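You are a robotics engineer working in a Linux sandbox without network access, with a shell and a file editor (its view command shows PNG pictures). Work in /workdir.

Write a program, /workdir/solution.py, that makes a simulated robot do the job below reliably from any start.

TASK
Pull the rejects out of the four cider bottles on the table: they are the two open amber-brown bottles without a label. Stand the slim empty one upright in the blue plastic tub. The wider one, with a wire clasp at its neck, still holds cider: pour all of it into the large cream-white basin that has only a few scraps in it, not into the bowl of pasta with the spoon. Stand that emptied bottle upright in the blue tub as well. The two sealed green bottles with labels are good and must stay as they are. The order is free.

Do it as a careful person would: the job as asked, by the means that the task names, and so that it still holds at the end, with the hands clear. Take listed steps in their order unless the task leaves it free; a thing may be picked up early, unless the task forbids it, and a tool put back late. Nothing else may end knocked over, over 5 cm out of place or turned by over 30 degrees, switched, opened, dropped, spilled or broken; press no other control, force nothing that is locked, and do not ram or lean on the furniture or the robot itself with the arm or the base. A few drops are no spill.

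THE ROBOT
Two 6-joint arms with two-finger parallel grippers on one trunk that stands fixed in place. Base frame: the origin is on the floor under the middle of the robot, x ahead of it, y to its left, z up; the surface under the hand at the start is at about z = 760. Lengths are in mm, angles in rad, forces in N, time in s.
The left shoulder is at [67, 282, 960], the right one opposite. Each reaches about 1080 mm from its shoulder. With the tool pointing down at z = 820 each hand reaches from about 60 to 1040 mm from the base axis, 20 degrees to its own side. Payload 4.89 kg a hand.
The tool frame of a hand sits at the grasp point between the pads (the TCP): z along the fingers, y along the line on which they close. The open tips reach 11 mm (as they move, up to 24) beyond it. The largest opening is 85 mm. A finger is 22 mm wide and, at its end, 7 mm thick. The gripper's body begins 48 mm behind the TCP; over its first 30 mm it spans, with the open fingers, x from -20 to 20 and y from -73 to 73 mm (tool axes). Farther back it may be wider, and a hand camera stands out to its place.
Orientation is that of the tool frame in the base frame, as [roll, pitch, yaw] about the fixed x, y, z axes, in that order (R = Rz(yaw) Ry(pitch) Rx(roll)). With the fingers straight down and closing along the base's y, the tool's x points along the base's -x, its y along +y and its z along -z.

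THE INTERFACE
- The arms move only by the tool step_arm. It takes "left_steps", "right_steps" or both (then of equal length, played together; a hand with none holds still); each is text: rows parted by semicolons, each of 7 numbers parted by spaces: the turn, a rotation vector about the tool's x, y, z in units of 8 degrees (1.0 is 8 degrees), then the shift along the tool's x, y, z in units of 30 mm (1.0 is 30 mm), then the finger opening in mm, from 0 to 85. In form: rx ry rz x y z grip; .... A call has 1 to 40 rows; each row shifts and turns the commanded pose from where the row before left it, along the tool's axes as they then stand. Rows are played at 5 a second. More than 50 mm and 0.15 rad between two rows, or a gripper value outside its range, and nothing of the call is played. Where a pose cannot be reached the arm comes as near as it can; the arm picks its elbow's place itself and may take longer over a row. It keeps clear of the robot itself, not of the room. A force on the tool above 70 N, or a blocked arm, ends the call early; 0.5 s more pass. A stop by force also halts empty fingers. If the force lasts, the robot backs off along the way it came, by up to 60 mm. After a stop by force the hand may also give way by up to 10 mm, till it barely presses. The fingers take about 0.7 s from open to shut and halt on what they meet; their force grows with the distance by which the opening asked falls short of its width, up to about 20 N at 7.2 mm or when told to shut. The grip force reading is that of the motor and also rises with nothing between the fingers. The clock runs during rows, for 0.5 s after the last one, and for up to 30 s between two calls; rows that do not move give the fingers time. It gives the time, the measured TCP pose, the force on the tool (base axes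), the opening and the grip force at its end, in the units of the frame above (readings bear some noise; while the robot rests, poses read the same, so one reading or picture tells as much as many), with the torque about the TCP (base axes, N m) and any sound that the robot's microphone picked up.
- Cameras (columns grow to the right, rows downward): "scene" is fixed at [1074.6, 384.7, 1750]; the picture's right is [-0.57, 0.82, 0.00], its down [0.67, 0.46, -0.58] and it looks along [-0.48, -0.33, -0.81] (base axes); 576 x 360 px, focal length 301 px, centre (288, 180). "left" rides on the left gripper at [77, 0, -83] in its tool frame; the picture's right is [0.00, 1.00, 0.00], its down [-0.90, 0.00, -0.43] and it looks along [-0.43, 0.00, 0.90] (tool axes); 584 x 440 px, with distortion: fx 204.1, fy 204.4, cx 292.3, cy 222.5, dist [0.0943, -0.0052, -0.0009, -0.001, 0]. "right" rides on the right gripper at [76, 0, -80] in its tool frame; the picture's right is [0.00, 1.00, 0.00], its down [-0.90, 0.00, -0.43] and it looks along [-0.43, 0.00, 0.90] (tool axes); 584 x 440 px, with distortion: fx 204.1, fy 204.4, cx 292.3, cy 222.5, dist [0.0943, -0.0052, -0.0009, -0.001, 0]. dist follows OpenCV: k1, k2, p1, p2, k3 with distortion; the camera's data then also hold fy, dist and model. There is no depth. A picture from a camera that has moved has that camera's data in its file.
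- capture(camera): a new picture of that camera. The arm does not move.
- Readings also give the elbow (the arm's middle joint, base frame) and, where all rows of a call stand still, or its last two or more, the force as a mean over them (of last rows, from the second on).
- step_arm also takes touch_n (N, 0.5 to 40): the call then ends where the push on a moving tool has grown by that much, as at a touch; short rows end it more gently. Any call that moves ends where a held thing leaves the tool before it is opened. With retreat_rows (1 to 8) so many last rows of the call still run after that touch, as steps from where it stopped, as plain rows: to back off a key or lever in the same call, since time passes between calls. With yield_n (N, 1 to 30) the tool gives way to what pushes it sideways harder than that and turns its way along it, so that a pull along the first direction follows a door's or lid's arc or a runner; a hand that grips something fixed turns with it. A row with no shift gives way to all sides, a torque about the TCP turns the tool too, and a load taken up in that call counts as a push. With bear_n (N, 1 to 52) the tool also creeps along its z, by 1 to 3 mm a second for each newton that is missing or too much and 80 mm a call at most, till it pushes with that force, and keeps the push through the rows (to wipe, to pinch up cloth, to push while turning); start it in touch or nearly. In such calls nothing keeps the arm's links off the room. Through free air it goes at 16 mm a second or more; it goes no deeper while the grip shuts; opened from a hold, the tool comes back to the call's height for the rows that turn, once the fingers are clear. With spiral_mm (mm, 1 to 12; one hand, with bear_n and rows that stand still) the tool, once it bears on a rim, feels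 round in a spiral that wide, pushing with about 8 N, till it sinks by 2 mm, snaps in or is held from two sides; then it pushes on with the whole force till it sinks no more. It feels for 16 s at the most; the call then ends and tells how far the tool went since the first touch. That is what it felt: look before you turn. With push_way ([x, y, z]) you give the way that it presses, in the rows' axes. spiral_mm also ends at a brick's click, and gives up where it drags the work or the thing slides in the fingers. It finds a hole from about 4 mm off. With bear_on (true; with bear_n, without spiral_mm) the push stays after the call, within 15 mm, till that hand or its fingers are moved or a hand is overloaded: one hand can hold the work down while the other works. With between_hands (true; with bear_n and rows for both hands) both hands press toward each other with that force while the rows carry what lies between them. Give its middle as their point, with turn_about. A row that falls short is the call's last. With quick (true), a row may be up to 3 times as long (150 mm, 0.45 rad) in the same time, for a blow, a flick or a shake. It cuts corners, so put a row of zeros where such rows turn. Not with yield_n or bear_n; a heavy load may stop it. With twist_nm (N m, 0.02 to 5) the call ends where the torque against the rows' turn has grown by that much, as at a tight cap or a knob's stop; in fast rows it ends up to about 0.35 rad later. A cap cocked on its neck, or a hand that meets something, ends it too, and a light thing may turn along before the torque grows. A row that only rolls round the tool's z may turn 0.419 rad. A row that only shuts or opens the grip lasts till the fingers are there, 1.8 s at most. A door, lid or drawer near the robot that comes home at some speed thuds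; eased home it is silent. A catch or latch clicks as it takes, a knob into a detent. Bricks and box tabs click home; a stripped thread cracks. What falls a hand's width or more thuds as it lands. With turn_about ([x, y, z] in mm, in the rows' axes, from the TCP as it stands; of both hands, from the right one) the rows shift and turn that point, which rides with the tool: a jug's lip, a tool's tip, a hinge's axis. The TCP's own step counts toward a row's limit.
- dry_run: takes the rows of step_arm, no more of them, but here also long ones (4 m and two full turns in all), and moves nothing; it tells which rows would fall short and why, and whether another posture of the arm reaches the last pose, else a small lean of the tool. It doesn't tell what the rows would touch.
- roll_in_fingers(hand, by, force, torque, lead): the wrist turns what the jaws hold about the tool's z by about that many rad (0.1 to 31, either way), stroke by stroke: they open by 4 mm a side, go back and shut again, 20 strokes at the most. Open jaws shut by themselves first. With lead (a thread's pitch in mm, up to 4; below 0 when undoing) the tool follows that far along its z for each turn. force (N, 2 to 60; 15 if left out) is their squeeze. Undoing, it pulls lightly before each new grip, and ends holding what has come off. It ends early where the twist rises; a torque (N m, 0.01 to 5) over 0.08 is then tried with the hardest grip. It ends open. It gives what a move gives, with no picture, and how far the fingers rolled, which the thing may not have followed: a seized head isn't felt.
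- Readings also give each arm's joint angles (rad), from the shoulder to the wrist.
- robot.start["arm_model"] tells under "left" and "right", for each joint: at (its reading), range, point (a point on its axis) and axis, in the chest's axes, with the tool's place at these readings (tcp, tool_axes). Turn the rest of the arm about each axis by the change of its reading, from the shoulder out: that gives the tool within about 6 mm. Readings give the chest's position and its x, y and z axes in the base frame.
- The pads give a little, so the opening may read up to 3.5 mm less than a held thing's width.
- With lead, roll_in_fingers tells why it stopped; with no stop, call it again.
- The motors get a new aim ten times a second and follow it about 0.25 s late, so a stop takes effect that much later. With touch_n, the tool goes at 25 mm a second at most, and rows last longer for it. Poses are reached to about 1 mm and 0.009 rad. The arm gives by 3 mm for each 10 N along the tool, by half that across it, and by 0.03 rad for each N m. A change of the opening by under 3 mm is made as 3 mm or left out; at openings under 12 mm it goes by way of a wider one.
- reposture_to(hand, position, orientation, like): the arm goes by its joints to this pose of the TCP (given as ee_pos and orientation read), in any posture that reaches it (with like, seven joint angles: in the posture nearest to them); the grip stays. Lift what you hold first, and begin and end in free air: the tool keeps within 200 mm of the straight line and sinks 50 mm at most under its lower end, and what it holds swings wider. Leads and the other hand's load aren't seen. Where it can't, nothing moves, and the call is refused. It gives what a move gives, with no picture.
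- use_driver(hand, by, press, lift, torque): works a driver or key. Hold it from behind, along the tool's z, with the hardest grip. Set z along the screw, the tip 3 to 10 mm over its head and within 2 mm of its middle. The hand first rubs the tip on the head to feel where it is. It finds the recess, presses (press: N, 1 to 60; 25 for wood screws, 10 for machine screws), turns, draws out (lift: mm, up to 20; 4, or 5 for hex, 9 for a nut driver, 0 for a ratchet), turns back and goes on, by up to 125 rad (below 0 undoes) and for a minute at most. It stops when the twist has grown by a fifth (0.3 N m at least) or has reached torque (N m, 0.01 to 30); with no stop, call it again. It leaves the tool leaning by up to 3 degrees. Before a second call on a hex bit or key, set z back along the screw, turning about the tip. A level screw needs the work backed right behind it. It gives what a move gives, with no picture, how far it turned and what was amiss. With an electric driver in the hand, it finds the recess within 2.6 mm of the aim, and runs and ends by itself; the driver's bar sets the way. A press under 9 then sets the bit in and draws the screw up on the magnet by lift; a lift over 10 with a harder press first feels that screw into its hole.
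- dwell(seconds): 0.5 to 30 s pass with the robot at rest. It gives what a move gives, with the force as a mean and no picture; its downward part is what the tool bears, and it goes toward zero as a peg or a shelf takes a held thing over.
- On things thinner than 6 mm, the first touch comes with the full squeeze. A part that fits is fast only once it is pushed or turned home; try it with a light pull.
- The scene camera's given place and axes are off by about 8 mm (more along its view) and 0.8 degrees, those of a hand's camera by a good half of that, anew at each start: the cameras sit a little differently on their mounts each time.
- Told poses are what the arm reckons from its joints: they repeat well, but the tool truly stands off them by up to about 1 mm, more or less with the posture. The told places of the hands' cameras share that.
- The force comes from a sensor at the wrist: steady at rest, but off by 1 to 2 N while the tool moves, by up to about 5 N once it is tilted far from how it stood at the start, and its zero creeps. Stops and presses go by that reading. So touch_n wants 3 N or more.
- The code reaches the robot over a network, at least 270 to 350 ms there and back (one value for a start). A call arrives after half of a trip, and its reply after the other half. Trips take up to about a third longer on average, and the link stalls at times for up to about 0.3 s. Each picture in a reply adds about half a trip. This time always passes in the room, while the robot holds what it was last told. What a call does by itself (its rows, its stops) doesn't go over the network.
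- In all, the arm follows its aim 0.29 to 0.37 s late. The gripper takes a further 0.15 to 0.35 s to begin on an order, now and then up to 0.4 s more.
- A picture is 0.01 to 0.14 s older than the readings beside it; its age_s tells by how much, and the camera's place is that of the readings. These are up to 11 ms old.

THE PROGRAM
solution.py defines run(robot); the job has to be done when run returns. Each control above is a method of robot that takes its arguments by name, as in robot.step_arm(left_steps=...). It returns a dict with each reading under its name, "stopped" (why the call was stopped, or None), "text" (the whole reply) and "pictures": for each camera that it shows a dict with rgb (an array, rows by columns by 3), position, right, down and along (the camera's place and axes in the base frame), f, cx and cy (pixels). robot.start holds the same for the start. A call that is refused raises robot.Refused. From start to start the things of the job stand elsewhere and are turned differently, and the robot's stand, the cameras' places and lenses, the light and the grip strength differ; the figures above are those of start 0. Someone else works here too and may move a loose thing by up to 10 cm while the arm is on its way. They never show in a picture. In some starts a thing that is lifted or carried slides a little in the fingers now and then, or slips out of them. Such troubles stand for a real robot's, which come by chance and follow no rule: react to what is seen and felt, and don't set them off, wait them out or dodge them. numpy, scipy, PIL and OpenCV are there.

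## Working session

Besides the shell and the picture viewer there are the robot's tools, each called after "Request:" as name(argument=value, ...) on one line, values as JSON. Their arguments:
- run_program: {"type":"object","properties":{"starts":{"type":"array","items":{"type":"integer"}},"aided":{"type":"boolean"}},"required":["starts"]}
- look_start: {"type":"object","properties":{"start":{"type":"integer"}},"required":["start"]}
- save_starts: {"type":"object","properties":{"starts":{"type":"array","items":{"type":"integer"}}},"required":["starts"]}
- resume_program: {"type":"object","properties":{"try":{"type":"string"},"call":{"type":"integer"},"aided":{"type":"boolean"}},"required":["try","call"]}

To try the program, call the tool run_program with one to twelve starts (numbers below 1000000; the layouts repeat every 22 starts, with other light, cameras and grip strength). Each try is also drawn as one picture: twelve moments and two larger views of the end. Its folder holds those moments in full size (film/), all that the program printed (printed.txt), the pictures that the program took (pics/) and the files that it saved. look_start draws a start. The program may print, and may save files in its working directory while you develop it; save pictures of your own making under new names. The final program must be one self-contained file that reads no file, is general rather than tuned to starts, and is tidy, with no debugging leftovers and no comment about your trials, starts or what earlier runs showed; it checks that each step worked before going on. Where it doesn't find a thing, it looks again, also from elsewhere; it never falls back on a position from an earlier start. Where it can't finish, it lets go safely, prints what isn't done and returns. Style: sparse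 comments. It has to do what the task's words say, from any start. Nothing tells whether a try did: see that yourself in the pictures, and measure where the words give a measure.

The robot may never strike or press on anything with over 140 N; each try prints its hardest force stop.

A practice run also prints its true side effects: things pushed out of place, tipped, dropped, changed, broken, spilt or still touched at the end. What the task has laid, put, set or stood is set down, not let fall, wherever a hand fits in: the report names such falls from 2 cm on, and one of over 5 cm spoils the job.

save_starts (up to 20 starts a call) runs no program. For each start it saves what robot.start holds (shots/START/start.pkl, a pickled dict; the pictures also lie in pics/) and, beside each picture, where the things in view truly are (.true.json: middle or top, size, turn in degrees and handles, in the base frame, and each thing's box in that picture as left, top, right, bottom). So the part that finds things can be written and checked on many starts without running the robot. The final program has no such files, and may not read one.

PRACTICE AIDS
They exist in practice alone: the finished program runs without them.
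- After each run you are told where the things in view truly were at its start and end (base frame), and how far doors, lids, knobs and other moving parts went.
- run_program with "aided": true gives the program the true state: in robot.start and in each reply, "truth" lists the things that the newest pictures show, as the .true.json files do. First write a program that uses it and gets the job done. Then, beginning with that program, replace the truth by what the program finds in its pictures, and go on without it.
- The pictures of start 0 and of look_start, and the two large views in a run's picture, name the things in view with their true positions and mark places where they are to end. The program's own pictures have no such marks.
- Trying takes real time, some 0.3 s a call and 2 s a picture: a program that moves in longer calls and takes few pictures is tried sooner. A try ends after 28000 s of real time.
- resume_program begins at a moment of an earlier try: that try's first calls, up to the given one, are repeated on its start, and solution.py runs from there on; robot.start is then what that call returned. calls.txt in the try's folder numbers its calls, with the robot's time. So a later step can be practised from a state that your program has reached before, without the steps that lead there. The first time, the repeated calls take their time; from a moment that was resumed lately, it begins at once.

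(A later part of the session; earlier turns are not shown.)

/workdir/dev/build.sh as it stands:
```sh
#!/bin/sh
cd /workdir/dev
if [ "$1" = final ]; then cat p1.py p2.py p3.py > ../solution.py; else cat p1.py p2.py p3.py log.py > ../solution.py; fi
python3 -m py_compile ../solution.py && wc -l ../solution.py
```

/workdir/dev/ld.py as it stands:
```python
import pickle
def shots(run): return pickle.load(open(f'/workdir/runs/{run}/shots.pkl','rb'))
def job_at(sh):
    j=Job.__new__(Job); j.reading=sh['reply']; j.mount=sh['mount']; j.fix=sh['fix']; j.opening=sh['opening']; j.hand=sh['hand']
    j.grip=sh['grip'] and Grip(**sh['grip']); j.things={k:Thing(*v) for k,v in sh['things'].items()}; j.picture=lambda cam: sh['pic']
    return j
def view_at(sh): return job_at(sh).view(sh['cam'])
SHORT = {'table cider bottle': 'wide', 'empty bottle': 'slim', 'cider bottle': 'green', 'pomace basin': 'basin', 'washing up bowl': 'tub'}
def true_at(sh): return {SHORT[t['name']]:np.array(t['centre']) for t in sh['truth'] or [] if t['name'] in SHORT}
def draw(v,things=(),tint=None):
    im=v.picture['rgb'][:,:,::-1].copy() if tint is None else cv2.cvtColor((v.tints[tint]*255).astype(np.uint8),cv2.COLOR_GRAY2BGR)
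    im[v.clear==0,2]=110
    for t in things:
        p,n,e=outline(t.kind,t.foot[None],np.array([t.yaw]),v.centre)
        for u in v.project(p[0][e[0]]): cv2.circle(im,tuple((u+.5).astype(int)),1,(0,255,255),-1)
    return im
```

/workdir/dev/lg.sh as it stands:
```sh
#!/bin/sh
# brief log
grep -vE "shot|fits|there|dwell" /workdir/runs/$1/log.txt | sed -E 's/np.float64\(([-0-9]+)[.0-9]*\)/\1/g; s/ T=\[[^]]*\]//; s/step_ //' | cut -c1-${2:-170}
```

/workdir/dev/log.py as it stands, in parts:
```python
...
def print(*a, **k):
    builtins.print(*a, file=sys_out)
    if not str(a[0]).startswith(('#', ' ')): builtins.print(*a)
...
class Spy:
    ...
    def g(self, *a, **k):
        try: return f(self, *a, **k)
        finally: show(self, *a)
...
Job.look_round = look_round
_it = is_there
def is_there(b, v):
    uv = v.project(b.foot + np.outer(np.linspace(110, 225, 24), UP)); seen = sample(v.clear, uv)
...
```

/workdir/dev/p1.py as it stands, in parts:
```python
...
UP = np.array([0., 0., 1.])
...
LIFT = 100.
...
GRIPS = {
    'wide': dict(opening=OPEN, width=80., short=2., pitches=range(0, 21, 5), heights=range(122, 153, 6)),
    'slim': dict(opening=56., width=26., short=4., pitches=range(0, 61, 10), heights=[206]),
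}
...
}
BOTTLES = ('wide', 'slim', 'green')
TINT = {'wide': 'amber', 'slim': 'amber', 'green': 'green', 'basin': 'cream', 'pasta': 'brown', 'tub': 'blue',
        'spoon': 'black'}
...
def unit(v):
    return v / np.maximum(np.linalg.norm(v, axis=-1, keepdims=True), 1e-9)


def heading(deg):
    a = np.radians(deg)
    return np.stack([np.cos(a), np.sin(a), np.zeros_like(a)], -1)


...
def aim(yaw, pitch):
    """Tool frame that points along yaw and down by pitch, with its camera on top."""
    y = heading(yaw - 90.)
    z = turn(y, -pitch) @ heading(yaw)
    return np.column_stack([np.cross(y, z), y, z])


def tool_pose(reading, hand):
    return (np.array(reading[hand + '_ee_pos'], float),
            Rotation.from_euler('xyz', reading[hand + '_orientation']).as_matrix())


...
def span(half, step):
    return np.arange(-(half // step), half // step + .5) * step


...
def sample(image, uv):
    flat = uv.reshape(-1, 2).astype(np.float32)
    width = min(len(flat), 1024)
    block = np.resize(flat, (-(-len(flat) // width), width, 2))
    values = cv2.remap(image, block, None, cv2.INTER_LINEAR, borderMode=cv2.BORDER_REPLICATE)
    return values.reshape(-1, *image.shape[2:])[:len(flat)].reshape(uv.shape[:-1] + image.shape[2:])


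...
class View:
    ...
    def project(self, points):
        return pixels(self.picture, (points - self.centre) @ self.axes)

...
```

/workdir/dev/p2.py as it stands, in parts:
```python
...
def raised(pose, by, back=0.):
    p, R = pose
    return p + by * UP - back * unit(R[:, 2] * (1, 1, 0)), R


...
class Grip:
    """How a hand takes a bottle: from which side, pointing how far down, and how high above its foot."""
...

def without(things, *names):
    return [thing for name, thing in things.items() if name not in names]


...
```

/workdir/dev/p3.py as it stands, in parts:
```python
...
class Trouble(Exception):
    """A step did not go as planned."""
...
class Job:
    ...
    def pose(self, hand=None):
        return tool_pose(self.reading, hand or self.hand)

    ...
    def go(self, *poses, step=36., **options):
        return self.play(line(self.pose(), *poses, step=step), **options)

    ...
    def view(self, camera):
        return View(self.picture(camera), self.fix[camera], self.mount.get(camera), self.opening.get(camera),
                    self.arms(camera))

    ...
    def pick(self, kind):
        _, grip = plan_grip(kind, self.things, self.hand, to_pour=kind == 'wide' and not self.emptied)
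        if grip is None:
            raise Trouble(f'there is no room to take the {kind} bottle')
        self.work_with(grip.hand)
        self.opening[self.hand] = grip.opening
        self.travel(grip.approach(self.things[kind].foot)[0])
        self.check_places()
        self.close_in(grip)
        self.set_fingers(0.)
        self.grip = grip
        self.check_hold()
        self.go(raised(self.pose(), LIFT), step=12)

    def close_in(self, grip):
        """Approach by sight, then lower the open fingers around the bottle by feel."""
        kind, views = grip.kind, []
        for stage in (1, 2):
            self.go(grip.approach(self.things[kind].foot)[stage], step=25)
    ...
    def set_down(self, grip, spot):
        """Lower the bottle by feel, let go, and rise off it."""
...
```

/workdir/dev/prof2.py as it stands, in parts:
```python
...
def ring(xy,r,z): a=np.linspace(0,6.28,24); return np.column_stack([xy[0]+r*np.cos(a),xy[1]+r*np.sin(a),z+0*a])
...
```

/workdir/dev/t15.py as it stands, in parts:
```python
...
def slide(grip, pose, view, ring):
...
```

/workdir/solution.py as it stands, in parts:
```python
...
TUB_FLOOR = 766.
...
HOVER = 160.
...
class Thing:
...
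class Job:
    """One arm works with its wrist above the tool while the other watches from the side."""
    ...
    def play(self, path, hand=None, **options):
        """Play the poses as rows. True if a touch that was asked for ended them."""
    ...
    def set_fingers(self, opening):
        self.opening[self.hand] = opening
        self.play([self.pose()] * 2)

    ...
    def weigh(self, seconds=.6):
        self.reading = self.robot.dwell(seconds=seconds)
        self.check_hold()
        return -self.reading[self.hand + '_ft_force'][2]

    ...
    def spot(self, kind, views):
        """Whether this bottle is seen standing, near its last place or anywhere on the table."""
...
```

View /workdir/pics/z.png

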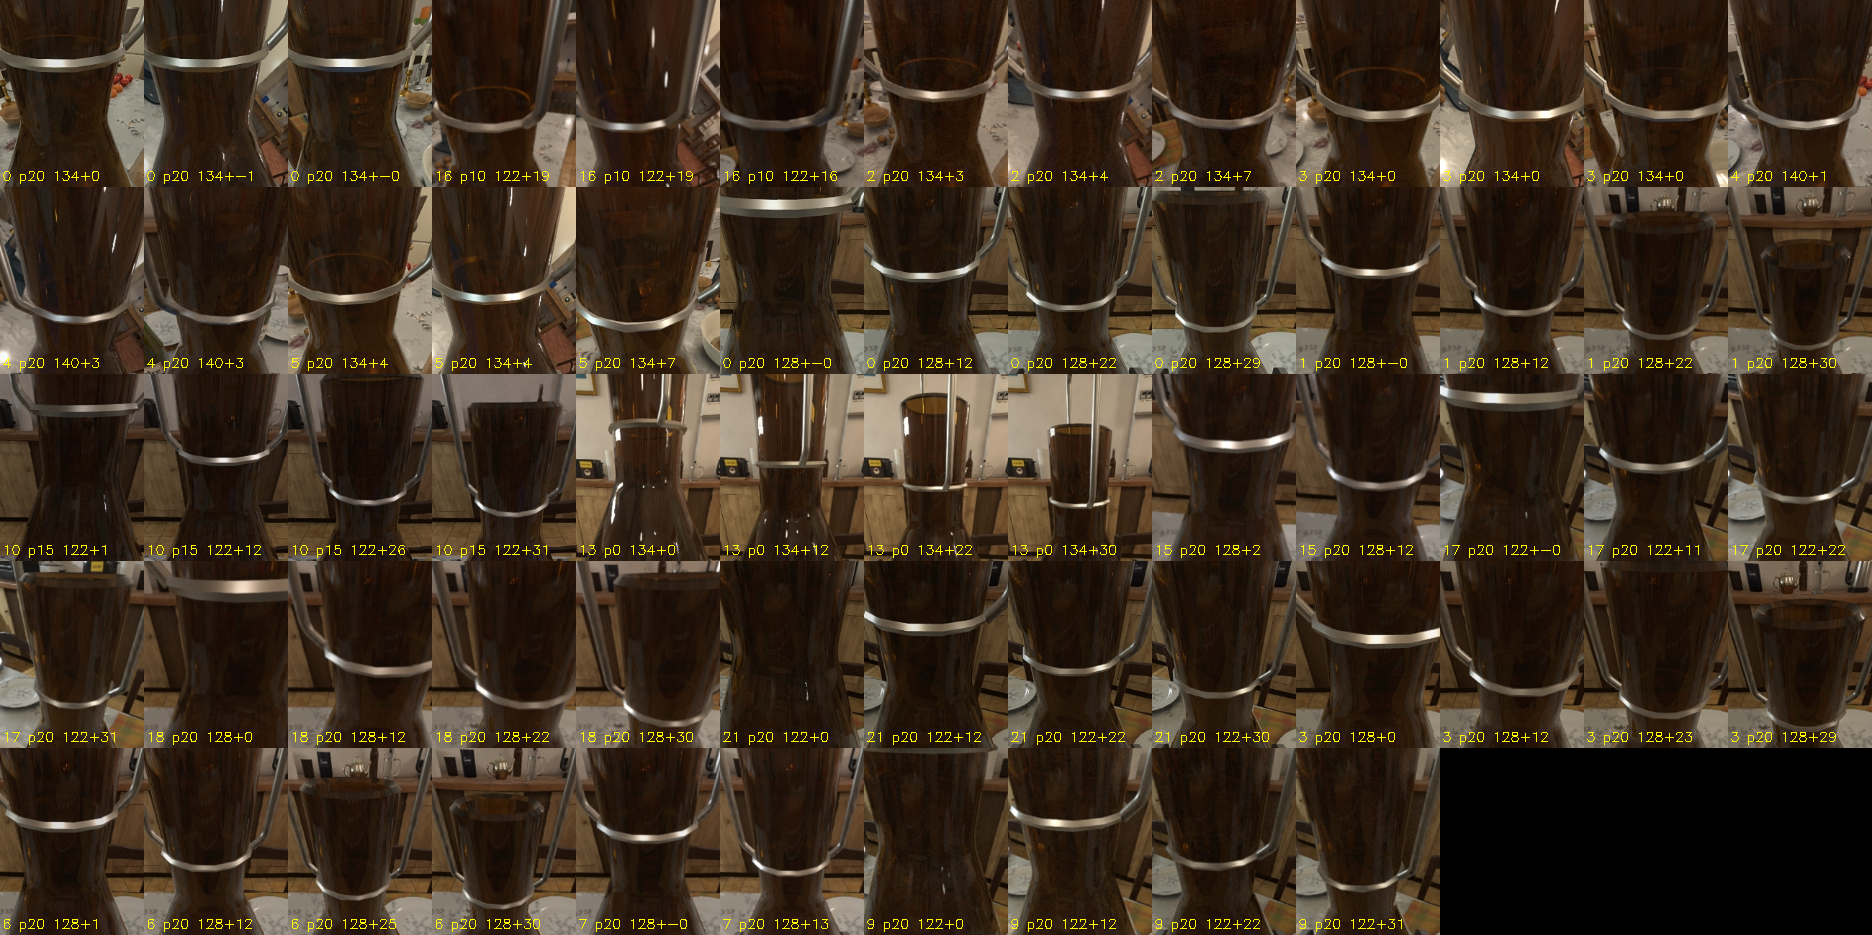

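```bash
cd /workdir/runs; ls | tr '\n' ' '; echo; for r in $(ls -d 01[0-5]* 017* 018* 2>/dev/null); do [ -f $r/log.txt ] || continue; python3 - $r <<'EOF'
import sys,re
r=sys.argv[1]; last=''; out=[]; prev={}
for l in open(r+'/log.txt'):
    if l.startswith('#') and 'shot' not in l: last=l.split()[3] if len(l.split())>3 else ''
    m=re.search(r'TRUE (\w+) held off \[([^]]*)\] tilt off (\S+)',l)
    if m:
        v=[float(x) for x in m.group(2).split()]; n=round((v[0]**2+v[2]**2)**.5)*(1 if v[0]<=0 else -1)
        if abs(n-prev.get(m.group(1),0))>3: out.append(f'{m.group(1)[0]}:{last.split("<")[0]}:{n}'); prev[m.group(1)]=n
    elif 'TRUE' in l: prev.pop(l.split()[1],None)
print(r,*out)
EOF
done
```

```text
003_start0 004_start0 005_start0 006_start12 006_start6 006_start8 006_start9 007_start22 007_start23 007_start24 007_start25 007_start26 007_start27 007_start29 007_start32 007_start33 007_start35 007_start36 007_start37 008_start18 008_start19 008_start20 008_start21 008_start38 008_start39 009_start1 009_start12 009_start13 010_start12 010_start13 010_start6 011_start10 011_start12 011_start14 011_start16 011_start19 011_start9 012_start0 012_start16 012_start2 012_start3 012_start4 012_start5 013_start11 013_start15 013_start17 013_start18 013_start20 013_start21 013_start24 013_start7 013_start8 014_start12 014_start20 014_start8 015_start1 015_start12 015_start14 015_start20 015_start4 015_start9 016_start44 016_start45 016_start46 016_start47 016_start48 016_start49 016_start50 016_start51 016_start52 016_start53 016_start54 016_start55 017_start44 018_start44 019_start0 019_start1 019_start10 019_start13 019_start15 019_start17 019_start18 019_start21 019_start3 019_start6 019_start7 019_start9 
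010_start12
010_start13
010_start6 w:pick:7 s:stand:9
011_start10 w:tilt:6
011_start12 w:pick:100 w:travel:9 s:travel:18
011_start14
011_start16 w:travel:12 w:travel:30 s:pick:93
011_start19 w:travel:7 w:travel:12 w:tilt:19
011_start9 w:tilt:4 w:tilt:0
012_start0 s:pick:12
012_start16 w:travel:12 w:travel:21 w:tilt:15 s:travel:15
012_start2 w:weigh:4 w:travel:9 s:travel:12
012_start3 w:pick:4
012_start4 w:pick:4
012_start5 w:travel:7 w:tilt:12 s:pick:90
013_start11 w:tilt:-4 w:tilt:3
013_start15 w:travel:6
013_start17 s:pick:-4 s:travel:3 s:travel:-4 s:stand:3
013_start18 w:tilt:-4 w:tilt:3 w:tilt:-4 w:weigh:3 s:pick:6
013_start20
013_start21 w:pick:28 w:travel:34
013_start24
013_start7 w:travel:6
013_start8
014_start12
014_start20 w:travel:6 s:pick:27
014_start8
015_start1
015_start12 w:travel:4 s:stand:7
015_start14
015_start20 s:travel:4 s:travel:0
015_start4 w:travel:6 s:pick:36
015_start9 w:pick:-4 s:travel:-4 s:stand:3
```

```bash
cd /workdir/dev; python3 - <<'EOF'
p1=open('p1.py').read()
p1=p1.replace("""BOTTLES = ('wide', 'slim', 'green')
""","""# What a held bottle shows the hand's camera: the bright collar of the clasp, or the dark rim of the mouth.
RINGS = {
    'wide': dict(height=220., radius=17., half_arc=50., colour=(0, 0, 3.3), sure=.6),
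    'slim': dict(height=238., radius=11.7, half_arc=180., colour=(-5, -5, 7), sure=.3),
}
BOTTLES = ('wide', 'slim', 'green')
""")
open('p1.py','w').write(p1)
p2=open('p2.py').read()
p2=p2.replace('''def without(things, *names):''','''def slide(grip, pose, view):
    """How far the held bottle has sunk in the fingers; zero if its ring is out of sight."""
    ring, (p, R) = RINGS[grip.kind], pose
    upright = R @ aim(0., grip.pitch).T
    shifts = np.array(list(product(span(2.5, 1.25), span(2, 1), np.arange(8., -45, -1))))
    middles = shifts + (GRIPS[grip.kind]['short'], 0, ring['height'] - grip.height)
    out = heading(180 + np.linspace(-1, 1, 31) * ring['half_arc'])
    points = p + (middles[:, None] + ring['radius'] * out) @ upright.T
    across = 2.3 * unit(np.cross(np.cross(UP, out) @ upright.T, points - view.centre))
    image = view.image @ np.float32(ring['colour'])
    on, *beside = (sample(image, view.project(points + s * across)) for s in (0, 1, -1))
    scores = np.tanh(on - np.array(beside)).mean((0, 2))
    return -shifts[np.argmax(scores), 2] if scores.max() > ring['sure'] else 0.


def without(things, *names):''')
open('p2.py','w').write(p2)
p3=open('p3.py').read()
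p3=p3.replace('''        self.go(raised(self.pose(), LIFT), step=12)

''','''        self.go(raised(self.pose(), LIFT), step=12)
        if slide(grip, self.pose(), self.view(self.hand)) > 10 + 4 * self.troubles.count(kind):
            self.set_down(grip, self.things[kind].foot)
            raise Trouble(f'the {kind} bottle slid in the fingers')

''')
open('p3.py','w').write(p3)
lg=open('log.py').read()
lg=lg.replace("_it = is_there\n","_sl = slide\ndef slide(*a):\n    v = _sl(*a); print('   slide', a[0].kind, v); return v\n_it = is_there\n")
open('log.py','w').write(lg)
EOF
cat > t17.py <<'EOF'
exec(open('p1.py').read()+open('p2.py').read()+open('p3.py').read()+open('ld.py').read())
import time
D=pickle.load(open('holds.pkl','rb'))
for kind in ('wide','slim'):
    E=[]
    for d in D:
        if d['kind']!=kind: continue
        s=d['s']; g=Grip(**s['grip']); v=view_at(s); t=time.time()
        E.append((d['h']-g.height,slide(g,tool_pose(s['reply'],s['hand']),v),g.pitch,time.time()-t))
    E=np.array(E); e=E[:,1]-E[:,0]
    print(kind,len(E),'mean %.1f sd %.1f max %.1f min %.1f'%(e.mean(),e.std(),e.max(),e.min()),'pitches',sorted(set(E[:,2])),'t %.2f'%E[:,3].max())
EOF
python3 t17.py; grep -h "grip Grip" ../runs/01[0-5]*/log.txt | grep slim | sed -E "s/.*pitch=([0-9.]+).*/\1/" | sort | uniq -c; ./build.sh
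```

```text
wide 62 mean 0.2 sd 2.6 max 8.5 min -4.4 pitches [np.float64(0.0), np.float64(10.0), np.float64(15.0), np.float64(20.0)] t 0.01
slim 52 mean -1.4 sd 1.9 max 5.9 min -4.7 pitches [np.float64(0.0)] t 0.01
     33 0.0
      6 10.0
      5 20.0
      1 30.0
1175 ../solution.py
```

Request:
run_program(starts=[21,4,20,44,16,0], aided=true)

```text
start 21: the program ran to its end; ended at 252 s after 79 calls; force stops 0; side effects: none; picture: runs/020_start21/film.png
truly, at the start (base frame, mm): empty bottle middle [950.0, 14.0, 879.0], turned -103.0 degrees; washing up bowl middle [679.0, 57.0, 807.0], turned 7.0 degrees; table cider bottle middle [994.0, 338.0, 885.0], turned -90.0 degrees; pomace basin middle [662.0, -248.0, 811.0], turned 89.0 degrees; cider bottle middle [912.0, 186.0, 908.0], turned 116.0 degrees; cider bottle middle [970.0, -100.0, 908.0], turned -90.0 degrees
truly, at the end (base frame, mm): empty bottle middle [630.0, 54.0, 885.0], turned -100.0 degrees; washing up bowl middle [687.0, 57.0, 807.0], turned 6.0 degrees; table cider bottle middle [740.0, 60.0, 891.0], turned -137.0 degrees; pomace basin middle [662.0, -248.0, 811.0], turned 89.0 degrees; cider bottle middle [912.0, 186.0, 908.0], turned 116.0 degrees; cider bottle middle [970.0, -100.0, 908.0], turned -90.0 degrees; table cider bottle wire bail middle [741.0, 61.0, 1019.0], turned to 0.0 degrees (shut 0.0, open 105.0)
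truly, parts that move: table cider bottle wire bail turns from 0 (shut) to 105 (open) degrees: 0 at the start, 0 to 0 on the way, 0 at the end
Done.
real 1184

start 4: the program ran to its end; ended at 244 s after 79 calls; force stops 0; side effects: none; picture: runs/020_start4/film.png
truly, at the start (base frame, mm): empty bottle middle [876.0, 83.0, 879.0], turned 53.0 degrees; washing up bowl middle [609.0, 152.0, 808.0], turned -179.0 degrees; table cider bottle middle [944.0, 338.0, 885.0], turned -90.0 degrees; pomace basin middle [620.0, -246.0, 811.0], turned -80.0 degrees; cider bottle middle [899.0, 226.0, 908.0], turned -114.0 degrees; cider bottle middle [920.0, -100.0, 908.0], turned -90.0 degrees; table fork middle [591.0, 388.0, 768.0], turned -85.0 degrees
truly, at the end (base frame, mm): empty bottle middle [573.0, 150.0, 885.0], turned 84.0 degrees; washing up bowl middle [624.0, 148.0, 807.0], turned -177.0 degrees; table cider bottle middle [681.0, 147.0, 891.0], turned -95.0 degrees; pomace basin middle [620.0, -246.0, 811.0], turned -80.0 degrees; cider bottle middle [899.0, 226.0, 908.0], turned -114.0 degrees; cider bottle middle [920.0, -100.0, 908.0], turned -90.0 degrees; table cider bottle wire bail middle [682.0, 148.0, 1019.0], turned to 0.0 degrees (shut 0.0, open 105.0)
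truly, parts that move: table cider bottle wire bail turns from 0 (shut) to 105 (open) degrees: 0 at the start, 0 to 0 on the way, 0 at the end
Done.
real 1177

start 20: the program ran to its end; ended at 222 s after 78 calls; force stops 0; side effects: none; picture: runs/020_start20/film.png
truly, at the start (base frame, mm): empty bottle middle [951.0, 26.0, 879.0], turned -69.0 degrees; washing up bowl middle [647.0, 132.0, 807.0], turned 84.0 degrees; table cider bottle middle [994.0, 288.0, 885.0], turned -90.0 degrees; pomace basin middle [650.0, -238.0, 811.0], turned 93.0 degrees; cider bottle middle [923.0, 172.0, 908.0], turned 180.0 degrees; cider bottle middle [920.0, -111.0, 908.0], turned -170.0 degrees
truly, at the end (base frame, mm): empty bottle middle [652.0, 180.0, 885.0], turned -46.0 degrees; washing up bowl middle [647.0, 129.0, 807.0], turned 84.0 degrees; table cider bottle middle [645.0, 79.0, 891.0], turned -117.0 degrees; pomace basin middle [650.0, -238.0, 811.0], turned 93.0 degrees; cider bottle middle [923.0, 172.0, 908.0], turned 180.0 degrees; cider bottle middle [920.0, -111.0, 908.0], turned -170.0 degrees; table cider bottle wire bail middle [645.0, 79.0, 1019.0], turned to 0.0 degrees (shut 0.0, open 105.0)
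truly, parts that move: table cider bottle wire bail turns from 0 (shut) to 105 (open) degrees: 0 at the start, 0 to 0 on the way, 0 at the end
Done.
real 1051

start 44: the program ran to its end; ended at 220 s after 78 calls; force stops 0; side effects: none; picture: runs/020_start44/film.png
truly, at the start (base frame, mm): empty bottle middle [913.0, 71.0, 879.0], turned 111.0 degrees; washing up bowl middle [619.0, 110.0, 807.0], turned 61.0 degrees; table cider bottle middle [944.0, 338.0, 885.0], turned -90.0 degrees; pomace basin middle [588.0, -270.0, 811.0], turned 177.0 degrees; cider bottle middle [847.0, 201.0, 908.0], turned 77.0 degrees; cider bottle middle [846.0, -48.0, 908.0], turned 114.0 degrees; table cider bottle wire bail middle [944.0, 338.0, 1013.0], turned to 0.0 degrees (shut 0.0, open 105.0); table fork middle [591.0, 388.0, 768.0], turned -85.0 degrees; check place mat middle [636.0, 183.0, 761.0], its own corners [[489.0, 413.0, 762.0], [491.0, -29.0, 762.0], [777.0, -40.0, 763.0], [775.0, 402.0, 762.0]], 100% lying open
truly, at the end (base frame, mm): empty bottle middle [637.0, 154.0, 885.0], turned 92.0 degrees; washing up bowl middle [616.0, 107.0, 807.0], turned 61.0 degrees; table cider bottle middle [591.0, 65.0, 891.0], turned -133.0 degrees; pomace basin middle [588.0, -270.0, 811.0], turned 177.0 degrees; cider bottle middle [847.0, 201.0, 908.0], turned 77.0 degrees; cider bottle middle [846.0, -48.0, 908.0], turned 114.0 degrees; table cider bottle wire bail middle [591.0, 66.0, 1019.0], turned to 0.0 degrees (shut 0.0, open 105.0)
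truly, parts that move: table cider bottle wire bail turns from 0 (shut) to 105 (open) degrees: 0 at the start, 0 to 0 on the way, 0 at the end
Done.
real 1085

start 16: the program ran to its end; ended at 240 s after 78 calls; force stops 0; side effects: none; picture: runs/020_start16/film.png
truly, at the start (base frame, mm): empty bottle middle [915.0, -51.0, 879.0], turned 164.0 degrees; washing up bowl middle [620.0, 10.0, 807.0], turned 168.0 degrees; table cider bottle middle [1077.0, 398.0, 885.0], turned -152.0 degrees; pomace basin middle [637.0, -447.0, 811.0], turned -176.0 degrees; cider bottle middle [867.0, 132.0, 908.0], turned 91.0 degrees; cider bottle middle [920.0, -200.0, 908.0], turned -90.0 degrees; table fork middle [591.0, 288.0, 768.0], turned -85.0 degrees; check place mat middle [636.0, 84.0, 762.0], its own corners [[489.0, 312.0, 762.0], [493.0, -130.0, 762.0], [778.0, -135.0, 763.0], [775.0, 301.0, 762.0]], 100% lying open
truly, at the end (base frame, mm): empty bottle middle [572.0, 20.0, 885.0], turned 164.0 degrees; washing up bowl middle [631.0, 8.0, 807.0], turned 168.0 degrees; table cider bottle middle [677.0, -3.0, 892.0], turned -178.0 degrees; pomace basin middle [637.0, -447.0, 811.0], turned -176.0 degrees; cider bottle middle [867.0, 132.0, 908.0], turned 91.0 degrees; cider bottle middle [920.0, -200.0, 908.0], turned -90.0 degrees; table cider bottle wire bail middle [675.0, -4.0, 1020.0], turned to -0.0 degrees (shut 0.0, open 105.0); check place mat middle [636.0, 84.0, 762.0], its own corners [[489.0, 312.0, 762.0], [493.0, -130.0, 762.0], [778.0, -135.0, 763.0], [775.0, 301.0, 762.0]], 100% lying open
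truly, parts that move: table cider bottle wire bail turns from 0 (shut) to 105 (open) degrees: 0 at the start, 0 to 0.1 on the way, -0 at the end
Done.
real 1127

start 0: the program ran to its end; ended at 221 s after 78 calls; force stops 0; side effects: none; picture: runs/020_start0/film.png
truly, at the start (base frame, mm): empty bottle middle [913.0, 71.0, 879.0], turned 111.0 degrees; washing up bowl middle [619.0, 110.0, 807.0], turned 61.0 degrees; table cider bottle middle [944.0, 338.0, 885.0], turned -90.0 degrees; pomace basin middle [588.0, -270.0, 811.0], turned 177.0 degrees; cider bottle middle [847.0, 201.0, 908.0], turned 77.0 degrees; cider bottle middle [846.0, -48.0, 908.0], turned 114.0 degrees
truly, at the end (base frame, mm): empty bottle middle [641.0, 153.0, 885.0], turned 95.0 degrees; washing up bowl middle [616.0, 104.0, 807.0], turned 61.0 degrees; table cider bottle middle [594.0, 61.0, 891.0], turned -125.0 degrees; pomace basin middle [588.0, -270.0, 811.0], turned 177.0 degrees; cider bottle middle [847.0, 201.0, 908.0], turned 77.0 degrees; cider bottle middle [846.0, -48.0, 908.0], turned 114.0 degrees; table cider bottle wire bail middle [594.0, 61.0, 1019.0], turned to 0.0 degrees (shut 0.0, open 105.0)
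truly, parts that move: table cider bottle wire bail turns from 0 (shut) to 105 (open) degrees: 0 at the start, 0 to 0 on the way, 0 at the end
Done.
real 1098
```

```bash
cd /workdir/runs; for r in 020_*; do echo == $r; grep -E -A0 "slide|held off|Trying" $r/log.txt | tr '\n' ';' | sed 's/      TRUE//g; s/held off//g; s/  */ /g' | cut -c1-900; echo; done
```

```text
== 020_start0
 wide [ 0. -3. 0.] tilt off 0;--; slide wide -1.0;--; wide [0. 0. 0.] tilt off 0;--; wide [ 3. -3. 0.] tilt off 0;--; wide [3. 0. 0.] tilt off 0;--; wide [0. 0. 3.] tilt off 0;--; wide [0. 0. 0.] tilt off 0;--; wide [0. 0. 3.] tilt off 0;--; wide [0. 0. 0.] tilt off 0;--; slim [0. 0. 3.] tilt off 0;--; slide slim -1.0;

== 020_start16
 wide [0. 0. 0.] tilt off 0;--; slide wide -2.0;--; wide [ 0. 0. -3.] tilt off 0;--; wide [-6. 0. -3.] tilt off 2;--; wide [-6. 0. -3.] tilt off 0;--; wide [-6. 0. -3.] tilt off 2;--; wide [-15. 0. -3.] tilt off 4;--; wide [-15. 0. 0.] tilt off 4;--; slim [-3. 0. 3.] tilt off 0;--; slide slim 2.0;--; slim [-9. 0. 3.] tilt off 0;--; slim [-6. 0. 3.] tilt off 0;

== 020_start20
 wide [0. 0. 0.] tilt off 0;--; slide wide -2.0;--; slim [0. 0. 3.] tilt off 0;--; slide slim -1.0;--; slim [0. 0. 0.] tilt off 0;--; slim [-3. 0. 0.] tilt off 0;

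== 020_start21
 wide [0. 0. 0.] tilt off 0;--; slide wide 0.0;--; wide [0. 0. 3.] tilt off 0;--; wide [0. 0. 0.] tilt off 0;--; wide [0. 0. 3.] tilt off 0;--; wide [3. 0. 3.] tilt off 0;--; slim [0. 0. 0.] tilt off 0;--; slide slim -2.0;--; slim [-12. 0. 3.] tilt off 0;--; slim [-18. 0. 3.] tilt off 0;

== 020_start4
 wide [0. 0. 0.] tilt off 0;--; slide wide -0.0;--; wide [-6. 0. 0.] tilt off 0;--; wide [-9. 0. 3.] tilt off 0;--; wide [-9. 0. 3.] tilt off -2;--; wide [-15. 0. 3.] tilt off 4;--; wide [-15. 0. 6.] tilt off 4;--; wide [-15. 0. 6.] tilt off 2;--; slim [0. 0. 3.] tilt off 0;--; slide slim -1.0;--; slim [0. 0. 0.] tilt off 0;--; slim [0. 0. 3.] tilt off 2;

== 020_start44
 wide [0. 0. 0.] tilt off 0;--; slide wide -0.0;--; wide [-6. 0. 0.] tilt off 0;--; wide [-3. 0. 0.] tilt off 0;--; wide [-3. 0. 3.] tilt off 0;--; wide [-6. 0. 0.] tilt off 0;--; slim [0. 0. 0.] tilt off 0;--; slide slim -3.0;
```

```bash
cd /workdir; dev/lg.sh 020_start4 200 | sed -n '/poured/,$p' | head -50; echo ......; dev/lg.sh 020_start16 200 | sed -n '/poured/,$p' | head -24; grep -m1 things runs/020_start4/log.txt;  grep -m1 things runs/020_start16/log.txt; grep grip runs/020_start{4,16}/log.txt
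```

```text
   poured 1.0 (-49, 1, 0)
#43 t=162.4 travel<stand l p=[656.1, 153.7, 1059.0] F=[-0.3, 0.1, -4.6] w=76.1 17.9  
      TRUE wide held off [-15.   0.   6.] tilt off 4
#46 t=171.5 set_down<stand l p=[657.5, 153.1, 917.9] F=[0.3, 0.1, -3.1] w=76.1 18.6 stopped in row 24 (left hand): the force on the tool changed by as much as  
      TRUE tub [608.0, 153.0, 808.0] yaw -179.0 tilt 0
      TRUE wide held off [-15.   0.   6.] tilt off 2
#47 t=173.3 set_fingers<set_down l p=[657.5, 153.2, 918.0] F=[-0.2, 0.3, 0.5] w=85.2 0.0  
      TRUE tub [609.0, 152.0, 807.0] yaw -179.0 tilt 0
      TRUE wide [667.0, 150.0, 891.0] yaw -96.0 tilt 0
#48 t=175.7 set_down<stand l p=[657.4, 153.2, 953.1] F=[0.1, 0.3, -0.2] w=85.2 0.0  
#49 t=177.9 set_down<stand l p=[656.5, 153.3, 1060.2] F=[0.1, 0.0, 0.1] w=85.2 0.0  
#50 t=184.5 travel<pick l p=[777.6, 186.0, 1175.4] F=[-0.3, 1.3, 0.7] w=56.4 0.0  
#54 t=188.6 close_in<g l p=[814.8, 143.8, 1066.6] F=[0.2, 2.0, 0.7] w=56.4 0.0  
#58 t=192.5 close_in<g l p=[874.1, 84.6, 1046.3] F=[-0.3, 2.1, 0.7] w=56.4 0.0  
#62 t=195.4 close_in<g l p=[874.7, 84.1, 1051.8] F=[0.0, 1.7, 0.2] w=56.4 0.1  
#63 t=200.6 close_in<g l p=[874.6, 83.6, 966.3] F=[0.1, 1.5, 1.1] w=56.4 0.1  
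   grip Grip(hand='left', kind='slim', yaw=-46, pitch=0.0, height=206.0) [877.1  81.3 760. ]
#64 t=202.7 set_fingers<pick l p=[874.7, 83.6, 966.5] F=[0.2, 1.9, 1.4] w=25.9 20.0  
#65 t=205.8 pick<handle l p=[874.9, 84.1, 1066.0] F=[0.2, 1.6, -2.4] w=25.9 19.8  
      TRUE slim held off [0. 0. 3.] tilt off 0
   slide slim -1.0
#67 t=215.8 travel<stand l p=[555.9, 152.4, 1132.4] F=[-0.2, 1.1, -2.2] w=25.2 19.8  
      TRUE slim held off [0. 0. 0.] tilt off 0
#70 t=226.1 set_down<stand l p=[558.2, 153.4, 974.0] F=[0.6, 1.4, 2.1] w=25.2 20.1 stopped in row 30 (left hand): the force on the tool changed by as much as  
      TRUE slim held off [0. 0. 3.] tilt off 2
      TRUE tub [616.0, 152.0, 807.0] yaw -178.0 tilt 0
      TRUE wide [673.0, 150.0, 891.0] yaw -96.0 tilt 0
#71 t=228.6 set_fingers<set_down l p=[558.1, 153.4, 974.3] F=[0.1, 1.0, 0.7] w=56.4 0.0  
      TRUE slim [573.0, 150.0, 885.0] yaw 84.0 tilt 0
      TRUE tub [624.0, 148.0, 807.0] yaw -177.0 tilt 0
      TRUE wide [681.0, 147.0, 891.0] yaw -95.0 tilt 0
#72 t=231.0 set_down<stand l p=[557.6, 153.5, 1008.4] F=[-0.3, 0.7, 0.0] w=56.4 0.0  
#73 t=233.2 set_down<stand l p=[556.4, 153.1, 1131.9] F=[-0.4, 1.1, 0.0] w=56.4 0.2  
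#74 t=237.2 travel<look_for l p=[560.4, 279.8, 1250.4] F=[-0.5, -1.0, -0.6] w=56.4 0.0  
   things basin(621,-246 0.74) pasta(869,500 0.59) tub(627,145,3d 0.62) spoon(846,495,282d 0.49) green 1(900,225 0.45) green 2(918,-100 0.42) slim(574,146 0.89) wide(683,146 0.84)
#78 t=242.9 travel<look_for l p=[609.3, -0.1, 1200.1] F=[0.1, 0.1, -0.3] w=56.4 0.1  
   things basin(621,-246 0.74) pasta(869,500 0.59) tub(627,145,3d 0.62) spoon(846,495,282d 0.49) green 1(900,225 0.45) green 2(918,-100 0.42) slim(574,146 0.89) wide(683,145 0.83)
Done.
real 1177
......
   poured 1.8 (-65, 1, 0)
#42 t=159.6 travel<stand l p=[667.2, 0.6, 1047.6] F=[3.1, 0.7, -4.8] w=75.8 30.2  
      TRUE wide held off [-15.   0.  -3.] tilt off 4
      TRUE wide held off [-15.   0.   0.] tilt off 4
#45 t=168.5 set_down<stand l p=[663.8, 1.4, 904.8] F=[2.8, 0.7, -3.5] w=75.8 31.0 stopped in row 24 (left hand): the force on the tool changed by as much as  
#46 t=170.4 set_fingers<set_down l p=[663.8, 1.4, 904.9] F=[2.8, 0.3, 0.0] w=85.1 0.0  
      TRUE tub [622.0, 10.0, 807.0] yaw 168.0 tilt 0
      TRUE wide [670.0, -2.0, 892.0] yaw -180.0 tilt 1
#47 t=172.8 set_down<stand l p=[663.7, 1.4, 939.8] F=[2.8, 0.5, -0.7] w=85.1 0.1  
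#48 t=174.9 set_down<stand l p=[664.7, 1.6, 1048.4] F=[2.7, 0.9, -0.4] w=85.1 0.1  
#49 t=181.7 travel<pick l p=[795.0, 30.1, 1176.2] F=[2.0, 0.4, -0.4] w=56.2 0.0  
#53 t=185.5 close_in<g l p=[840.2, -2.0, 1066.0] F=[2.2, 0.3, 0.0] w=56.2 0.1  
#57 t=189.2 close_in<g l p=[912.0, -48.5, 1046.3] F=[2.3, 0.9, 0.0] w=56.2 0.1  
#61 t=191.9 close_in<g l p=[912.8, -48.6, 1052.6] F=[2.0, 0.6, -0.4] w=56.2 0.2  
#62 t=197.2 close_in<g l p=[913.1, -48.5, 966.4] F=[2.6, 0.0, -0.2] w=56.2 0.1  
   grip Grip(hand='left', kind='slim', yaw=-34, pitch=0.0, height=206.0) [916.  -50.6 760. ]
#63 t=199.3 set_fingers<pick l p=[913.2, -48.6, 966.5] F=[2.5, -0.5, 0.1] w=24.4 37.8  
      TRUE slim [916.0, -50.0, 879.0] yaw 167.0 tilt 0
#64 t=202.6 pick<handle l p=[913.1, -48.4, 1066.1] F=[2.1, 0.3, -3.4] w=24.4 37.5  
      TRUE slim held off [-3.  0.  3.] tilt off 0
   slide slim 2.0
#66 t=212.8 travel<stand l p=[567.2, 24.1, 1131.5] F=[1.9, 0.4, -2.9] w=24.4 37.8  
      TRUE slim held off [-9.  0.  3.] tilt off 0
#69 t=222.5 set_down<stand l p=[569.2, 23.6, 979.9] F=[2.5, 0.0, -0.2] w=24.4 37.5 stopped in row 27 (left hand): the force on the tool changed by as much as  
   things basin(621,-246 0.74) pasta(869,500 0.59) tub(609,152,1d 0.85) spoon(846,495,282d 0.49) green 1(900,225 0.45) green 2(918,-100 0.42) slim(876,80 0.73) wide(945,335 0.47)
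   things basin(635,-445 0.71) pasta(870,401 0.62) tub(619,11,167d 0.87) spoon(849,397,280d 0.63) green 1(867,131 0.42) green 2(914,-197 0.43) slim(913,-52 0.78) wide(1073,397 0.38)
runs/020_start4/log.txt:   grip Grip(hand='left', kind='wide', yaw=np.float64(-11.474728357468397), pitch=20.0, height=134.0) [945.4 336.4 760. ]
runs/020_start4/log.txt:   grip Grip(hand='left', kind='slim', yaw=np.float64(-46.58176739996806), pitch=0.0, height=206.0) [877.1  81.3 760. ]
runs/020_start16/log.txt:   grip Grip(hand='left', kind='wide', yaw=np.float64(-1.325965776318537), pitch=10.0, height=122.0) [1079.1  399.   760. ]
runs/020_start16/log.txt:   grip Grip(hand='left', kind='slim', yaw=np.float64(-34.96807359486402), pitch=0.0, height=206.0) [916.  -50.6 760. ]
```

```bash
cd /workdir/dev; cat > exp.py <<'EOF'


# ---- experiment
_ci = Job.close_in
_done = set()
def close_in(self, grip):
    _ci(self, grip)
    if grip.kind not in _done:
        _done.add(grip.kind)
        self.go(raised(self.pose(), 15 if grip.kind == 'wide' else 20), step=5)
Job.close_in = close_in
_sd = Job.set_down
def set_down(self, grip, spot):
    if grip.kind == 'slim' and spot[2] == TUB_FLOOR:
        down = grip.pose(spot)
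        if not self.go(raised(down, 22), step=5, touch_n=4):
            f0 = self.reading[self.hand + '_ft_force'][2]
            for h in np.arange(20, -12, -2):
                self.play([raised(down, h)])
                print('   h', h, self.reading[self.hand + '_orientation'])
                if self.reading[self.hand + '_ft_force'][2] > f0 + 4: break
        self.weigh(1.); self.weigh(1.)
        self.things[grip.kind] = Thing(grip.kind, spot)
        self.grip = None
        self.set_fingers(grip.opening)
        self.weigh(1.)
        self.go(raised(self.pose(), 35), step=6)
        self.go(raised(down, HOVER), step=25)
    else:
        _sd(self, grip, spot)
Job.set_down = set_down
EOF
./build.sh; cat exp.py >> ../solution.py; python3 -m py_compile ../solution.py
```

```text
1175 ../solution.py
```

Request:
run_program(starts=[4,16,21,8,13,6], aided=true)

```text
start 4: the program ran to its end; ended at 359 s after 153 calls; force stops 0; side effects: blue tub was pushed out of place; picture: runs/021_start4/film.png
truly, at the start (base frame, mm): empty bottle middle [876.0, 83.0, 879.0], turned 53.0 degrees; washing up bowl middle [609.0, 152.0, 808.0], turned -179.0 degrees; table cider bottle middle [944.0, 338.0, 885.0], turned -90.0 degrees; pomace basin middle [620.0, -246.0, 811.0], turned -80.0 degrees; cider bottle middle [899.0, 226.0, 908.0], turned -114.0 degrees; cider bottle middle [920.0, -100.0, 908.0], turned -90.0 degrees; table fork middle [591.0, 388.0, 768.0], turned -85.0 degrees
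truly, at the end (base frame, mm): empty bottle middle [605.0, 131.0, 885.0], turned 82.0 degrees; washing up bowl middle [658.0, 134.0, 807.0], turned -173.0 degrees; table cider bottle middle [694.0, 142.0, 891.0], turned -91.0 degrees; pomace basin middle [620.0, -246.0, 811.0], turned -80.0 degrees; cider bottle middle [899.0, 226.0, 908.0], turned -114.0 degrees; cider bottle middle [920.0, -100.0, 908.0], turned -90.0 degrees; table cider bottle wire bail middle [694.0, 143.0, 1019.0], turned to 0.0 degrees (shut 0.0, open 105.0)
truly, parts that move: table cider bottle wire bail turns from 0 (shut) to 105 (open) degrees: 0 at the start, 0 to 0 on the way, 0 at the end
Trying again: the wide bottle is not in the fingers
Trying again: the slim bottle slid in the fingers
Done.
real 1553

start 16: the program ran to its end; ended at 430 s after 184 calls; force stops 0; side effects: none; picture: runs/021_start16/film.png
truly, at the start (base frame, mm): empty bottle middle [915.0, -51.0, 879.0], turned 164.0 degrees; washing up bowl middle [620.0, 10.0, 807.0], turned 168.0 degrees; table cider bottle middle [1077.0, 398.0, 885.0], turned -152.0 degrees; pomace basin middle [637.0, -447.0, 811.0], turned -176.0 degrees; cider bottle middle [867.0, 132.0, 908.0], turned 91.0 degrees; cider bottle middle [920.0, -200.0, 908.0], turned -90.0 degrees; table fork middle [591.0, 288.0, 768.0], turned -85.0 degrees; check place mat middle [636.0, 84.0, 762.0], its own corners [[489.0, 312.0, 762.0], [493.0, -130.0, 762.0], [778.0, -135.0, 763.0], [775.0, 301.0, 762.0]], 100% lying open
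truly, at the end (base frame, mm): empty bottle middle [576.0, 20.0, 885.0], turned 164.0 degrees; washing up bowl middle [650.0, -1.0, 807.0], turned 167.0 degrees; table cider bottle middle [687.0, -8.0, 892.0], turned -167.0 degrees; pomace basin middle [637.0, -447.0, 811.0], turned -176.0 degrees; cider bottle middle [867.0, 132.0, 908.0], turned 91.0 degrees; cider bottle middle [920.0, -200.0, 908.0], turned -90.0 degrees; table cider bottle wire bail middle [685.0, -10.0, 1020.0], turned to -0.0 degrees (shut 0.0, open 105.0); check place mat middle [636.0, 84.0, 761.0], its own corners [[489.0, 312.0, 762.0], [493.0, -130.0, 762.0], [779.0, -135.0, 763.0], [775.0, 301.0, 762.0]], 100% lying open
truly, parts that move: table cider bottle wire bail turns from 0 (shut) to 105 (open) degrees: 0 at the start, 0 to 0 on the way, -0 at the end
Trying again: the wide bottle slid in the fingers
Trying again: the wide bottle slid in the fingers
Trying again: the slim bottle slid in the fingers
Done.
real 1662

start 21: the program ran to its end; ended at 389 s after 158 calls; force stops 0; side effects: blue tub was pushed out of place; picture: runs/021_start21/film.png
truly, at the start (base frame, mm): empty bottle middle [950.0, 14.0, 879.0], turned -103.0 degrees; washing up bowl middle [679.0, 57.0, 807.0], turned 7.0 degrees; table cider bottle middle [994.0, 338.0, 885.0], turned -90.0 degrees; pomace basin middle [662.0, -248.0, 811.0], turned 89.0 degrees; cider bottle middle [912.0, 186.0, 908.0], turned 116.0 degrees; cider bottle middle [970.0, -100.0, 908.0], turned -90.0 degrees
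truly, at the end (base frame, mm): empty bottle middle [658.0, 43.0, 885.0], turned -99.0 degrees; washing up bowl middle [736.0, 53.0, 808.0], turned 9.0 degrees; table cider bottle middle [783.0, 61.0, 892.0], turned -132.0 degrees; pomace basin middle [662.0, -248.0, 811.0], turned 89.0 degrees; cider bottle middle [912.0, 186.0, 908.0], turned 116.0 degrees; cider bottle middle [970.0, -100.0, 908.0], turned -90.0 degrees; table cider bottle wire bail middle [782.0, 61.0, 1020.0], turned to 0.0 degrees (shut 0.0, open 105.0)
truly, parts that move: table cider bottle wire bail turns from 0 (shut) to 105 (open) degrees: 0 at the start, 0 to 0 on the way, 0 at the end
Trying again: the wide bottle slid in the fingers
Trying again: the slim bottle slid in the fingers
Done.
real 1521

start 8: the program ran to its end; ended at 363 s after 158 calls; force stops 0; side effects: none; picture: runs/021_start8/film.png
truly, at the start (base frame, mm): empty bottle middle [900.0, 19.0, 879.0], turned 60.0 degrees; washing up bowl middle [654.0, -27.0, 808.0], turned -95.0 degrees; table cider bottle middle [1090.0, 460.0, 885.0], turned 136.0 degrees; pomace basin middle [620.0, -344.0, 811.0], turned -176.0 degrees; cider bottle middle [862.0, 177.0, 908.0], turned -23.0 degrees; cider bottle middle [860.0, -100.0, 908.0], turned 30.0 degrees
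truly, at the end (base frame, mm): empty bottle middle [654.0, -62.0, 886.0], turned 86.0 degrees; washing up bowl middle [660.0, 15.0, 807.0], turned -93.0 degrees; table cider bottle middle [662.0, 68.0, 891.0], turned 100.0 degrees; pomace basin middle [620.0, -344.0, 811.0], turned -176.0 degrees; cider bottle middle [862.0, 177.0, 908.0], turned -23.0 degrees; cider bottle middle [860.0, -100.0, 908.0], turned 30.0 degrees; table cider bottle wire bail middle [662.0, 68.0, 1019.0], turned to 0.0 degrees (shut 0.0, open 105.0)
truly, parts that move: table cider bottle wire bail turns from 0 (shut) to 105 (open) degrees: 0 at the start, 0 to 0 on the way, 0 at the end
Trying again: the wide bottle slid in the fingers
Trying again: the slim bottle slid in the fingers
Done.
real 1523

start 13: the program ran to its end; ended at 372 s after 158 calls; force stops 0; side effects: none; picture: runs/021_start13/film.png
truly, at the start (base frame, mm): empty bottle middle [879.0, -1.0, 879.0], turned -174.0 degrees; washing up bowl middle [648.0, 79.0, 807.0], turned -78.0 degrees; table cider bottle middle [1106.0, 463.0, 885.0], turned -162.0 degrees; pomace basin middle [659.0, -246.0, 811.0], turned 5.0 degrees; cider bottle middle [928.0, 108.0, 908.0], turned -10.0 degrees; cider bottle middle [900.0, -120.0, 908.0], turned -171.0 degrees; table fork middle [641.0, 338.0, 768.0], turned -85.0 degrees; check place mat middle [686.0, 133.0, 761.0], its own corners [[539.0, 363.0, 762.0], [541.0, -79.0, 762.0], [827.0, -89.0, 763.0], [825.0, 353.0, 762.0]], 100% lying open
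truly, at the end (base frame, mm): empty bottle middle [642.0, 121.0, 885.0], turned -161.0 degrees; washing up bowl middle [667.0, 50.0, 807.0], turned -77.0 degrees; table cider bottle middle [675.0, 3.0, 891.0], turned 164.0 degrees; pomace basin middle [659.0, -246.0, 811.0], turned 5.0 degrees; cider bottle middle [928.0, 108.0, 908.0], turned -10.0 degrees; cider bottle middle [900.0, -120.0, 908.0], turned -171.0 degrees; table cider bottle wire bail middle [676.0, 3.0, 1019.0], turned to 0.0 degrees (shut 0.0, open 105.0)
truly, parts that move: table cider bottle wire bail turns from 0 (shut) to 105 (open) degrees: 0 at the start, 0 to 0.1 on the way, 0 at the end
Trying again: the left arm fell short
Trying again: the slim bottle slid in the fingers
Done.
real 1434

start 6: the program ran to its end; ended at 412 s after 174 calls; force stops 0; side effects: blue tub was pushed out of place; picture: runs/021_start6/film.png
truly, at the start (base frame, mm): empty bottle middle [853.0, -177.0, 879.0], turned -98.0 degrees; washing up bowl middle [616.0, 81.0, 807.0], turned -10.0 degrees; table cider bottle middle [944.0, 238.0, 885.0], turned -90.0 degrees; pomace basin middle [626.0, -338.0, 811.0], turned 12.0 degrees; cider bottle middle [890.0, 60.0, 908.0], turned 133.0 degrees; cider bottle middle [951.0, -155.0, 908.0], turned 168.0 degrees
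truly, at the end (base frame, mm): empty bottle middle [583.0, 75.0, 884.0], turned -104.0 degrees; washing up bowl middle [694.0, 41.0, 807.0], turned -2.0 degrees; table cider bottle middle [738.0, 39.0, 892.0], turned -118.0 degrees; pomace basin middle [626.0, -338.0, 811.0], turned 12.0 degrees; cider bottle middle [890.0, 60.0, 908.0], turned 133.0 degrees; cider bottle middle [951.0, -155.0, 908.0], turned 168.0 degrees; table cider bottle wire bail middle [738.0, 39.0, 1020.0], turned to 0.0 degrees (shut 0.0, open 105.0); check place mat middle [636.0, 83.0, 761.0], its own corners [[489.0, 312.0, 762.0], [491.0, -129.0, 762.0], [777.0, -140.0, 763.0], [775.0, 302.0, 762.0]], 100% lying open
truly, parts that move: table cider bottle wire bail turns from 0 (shut) to 105 (open) degrees: 0 at the start, 0 to 0 on the way, 0 at the end
Trying again: the wide bottle is not in the fingers
Trying again: the slim bottle slid in the fingers
Trying again: there is no room to take the wide bottle
The wide bottle is not seen standing anywhere.
Not done: stand the wide bottle in the tub
real 1839
```

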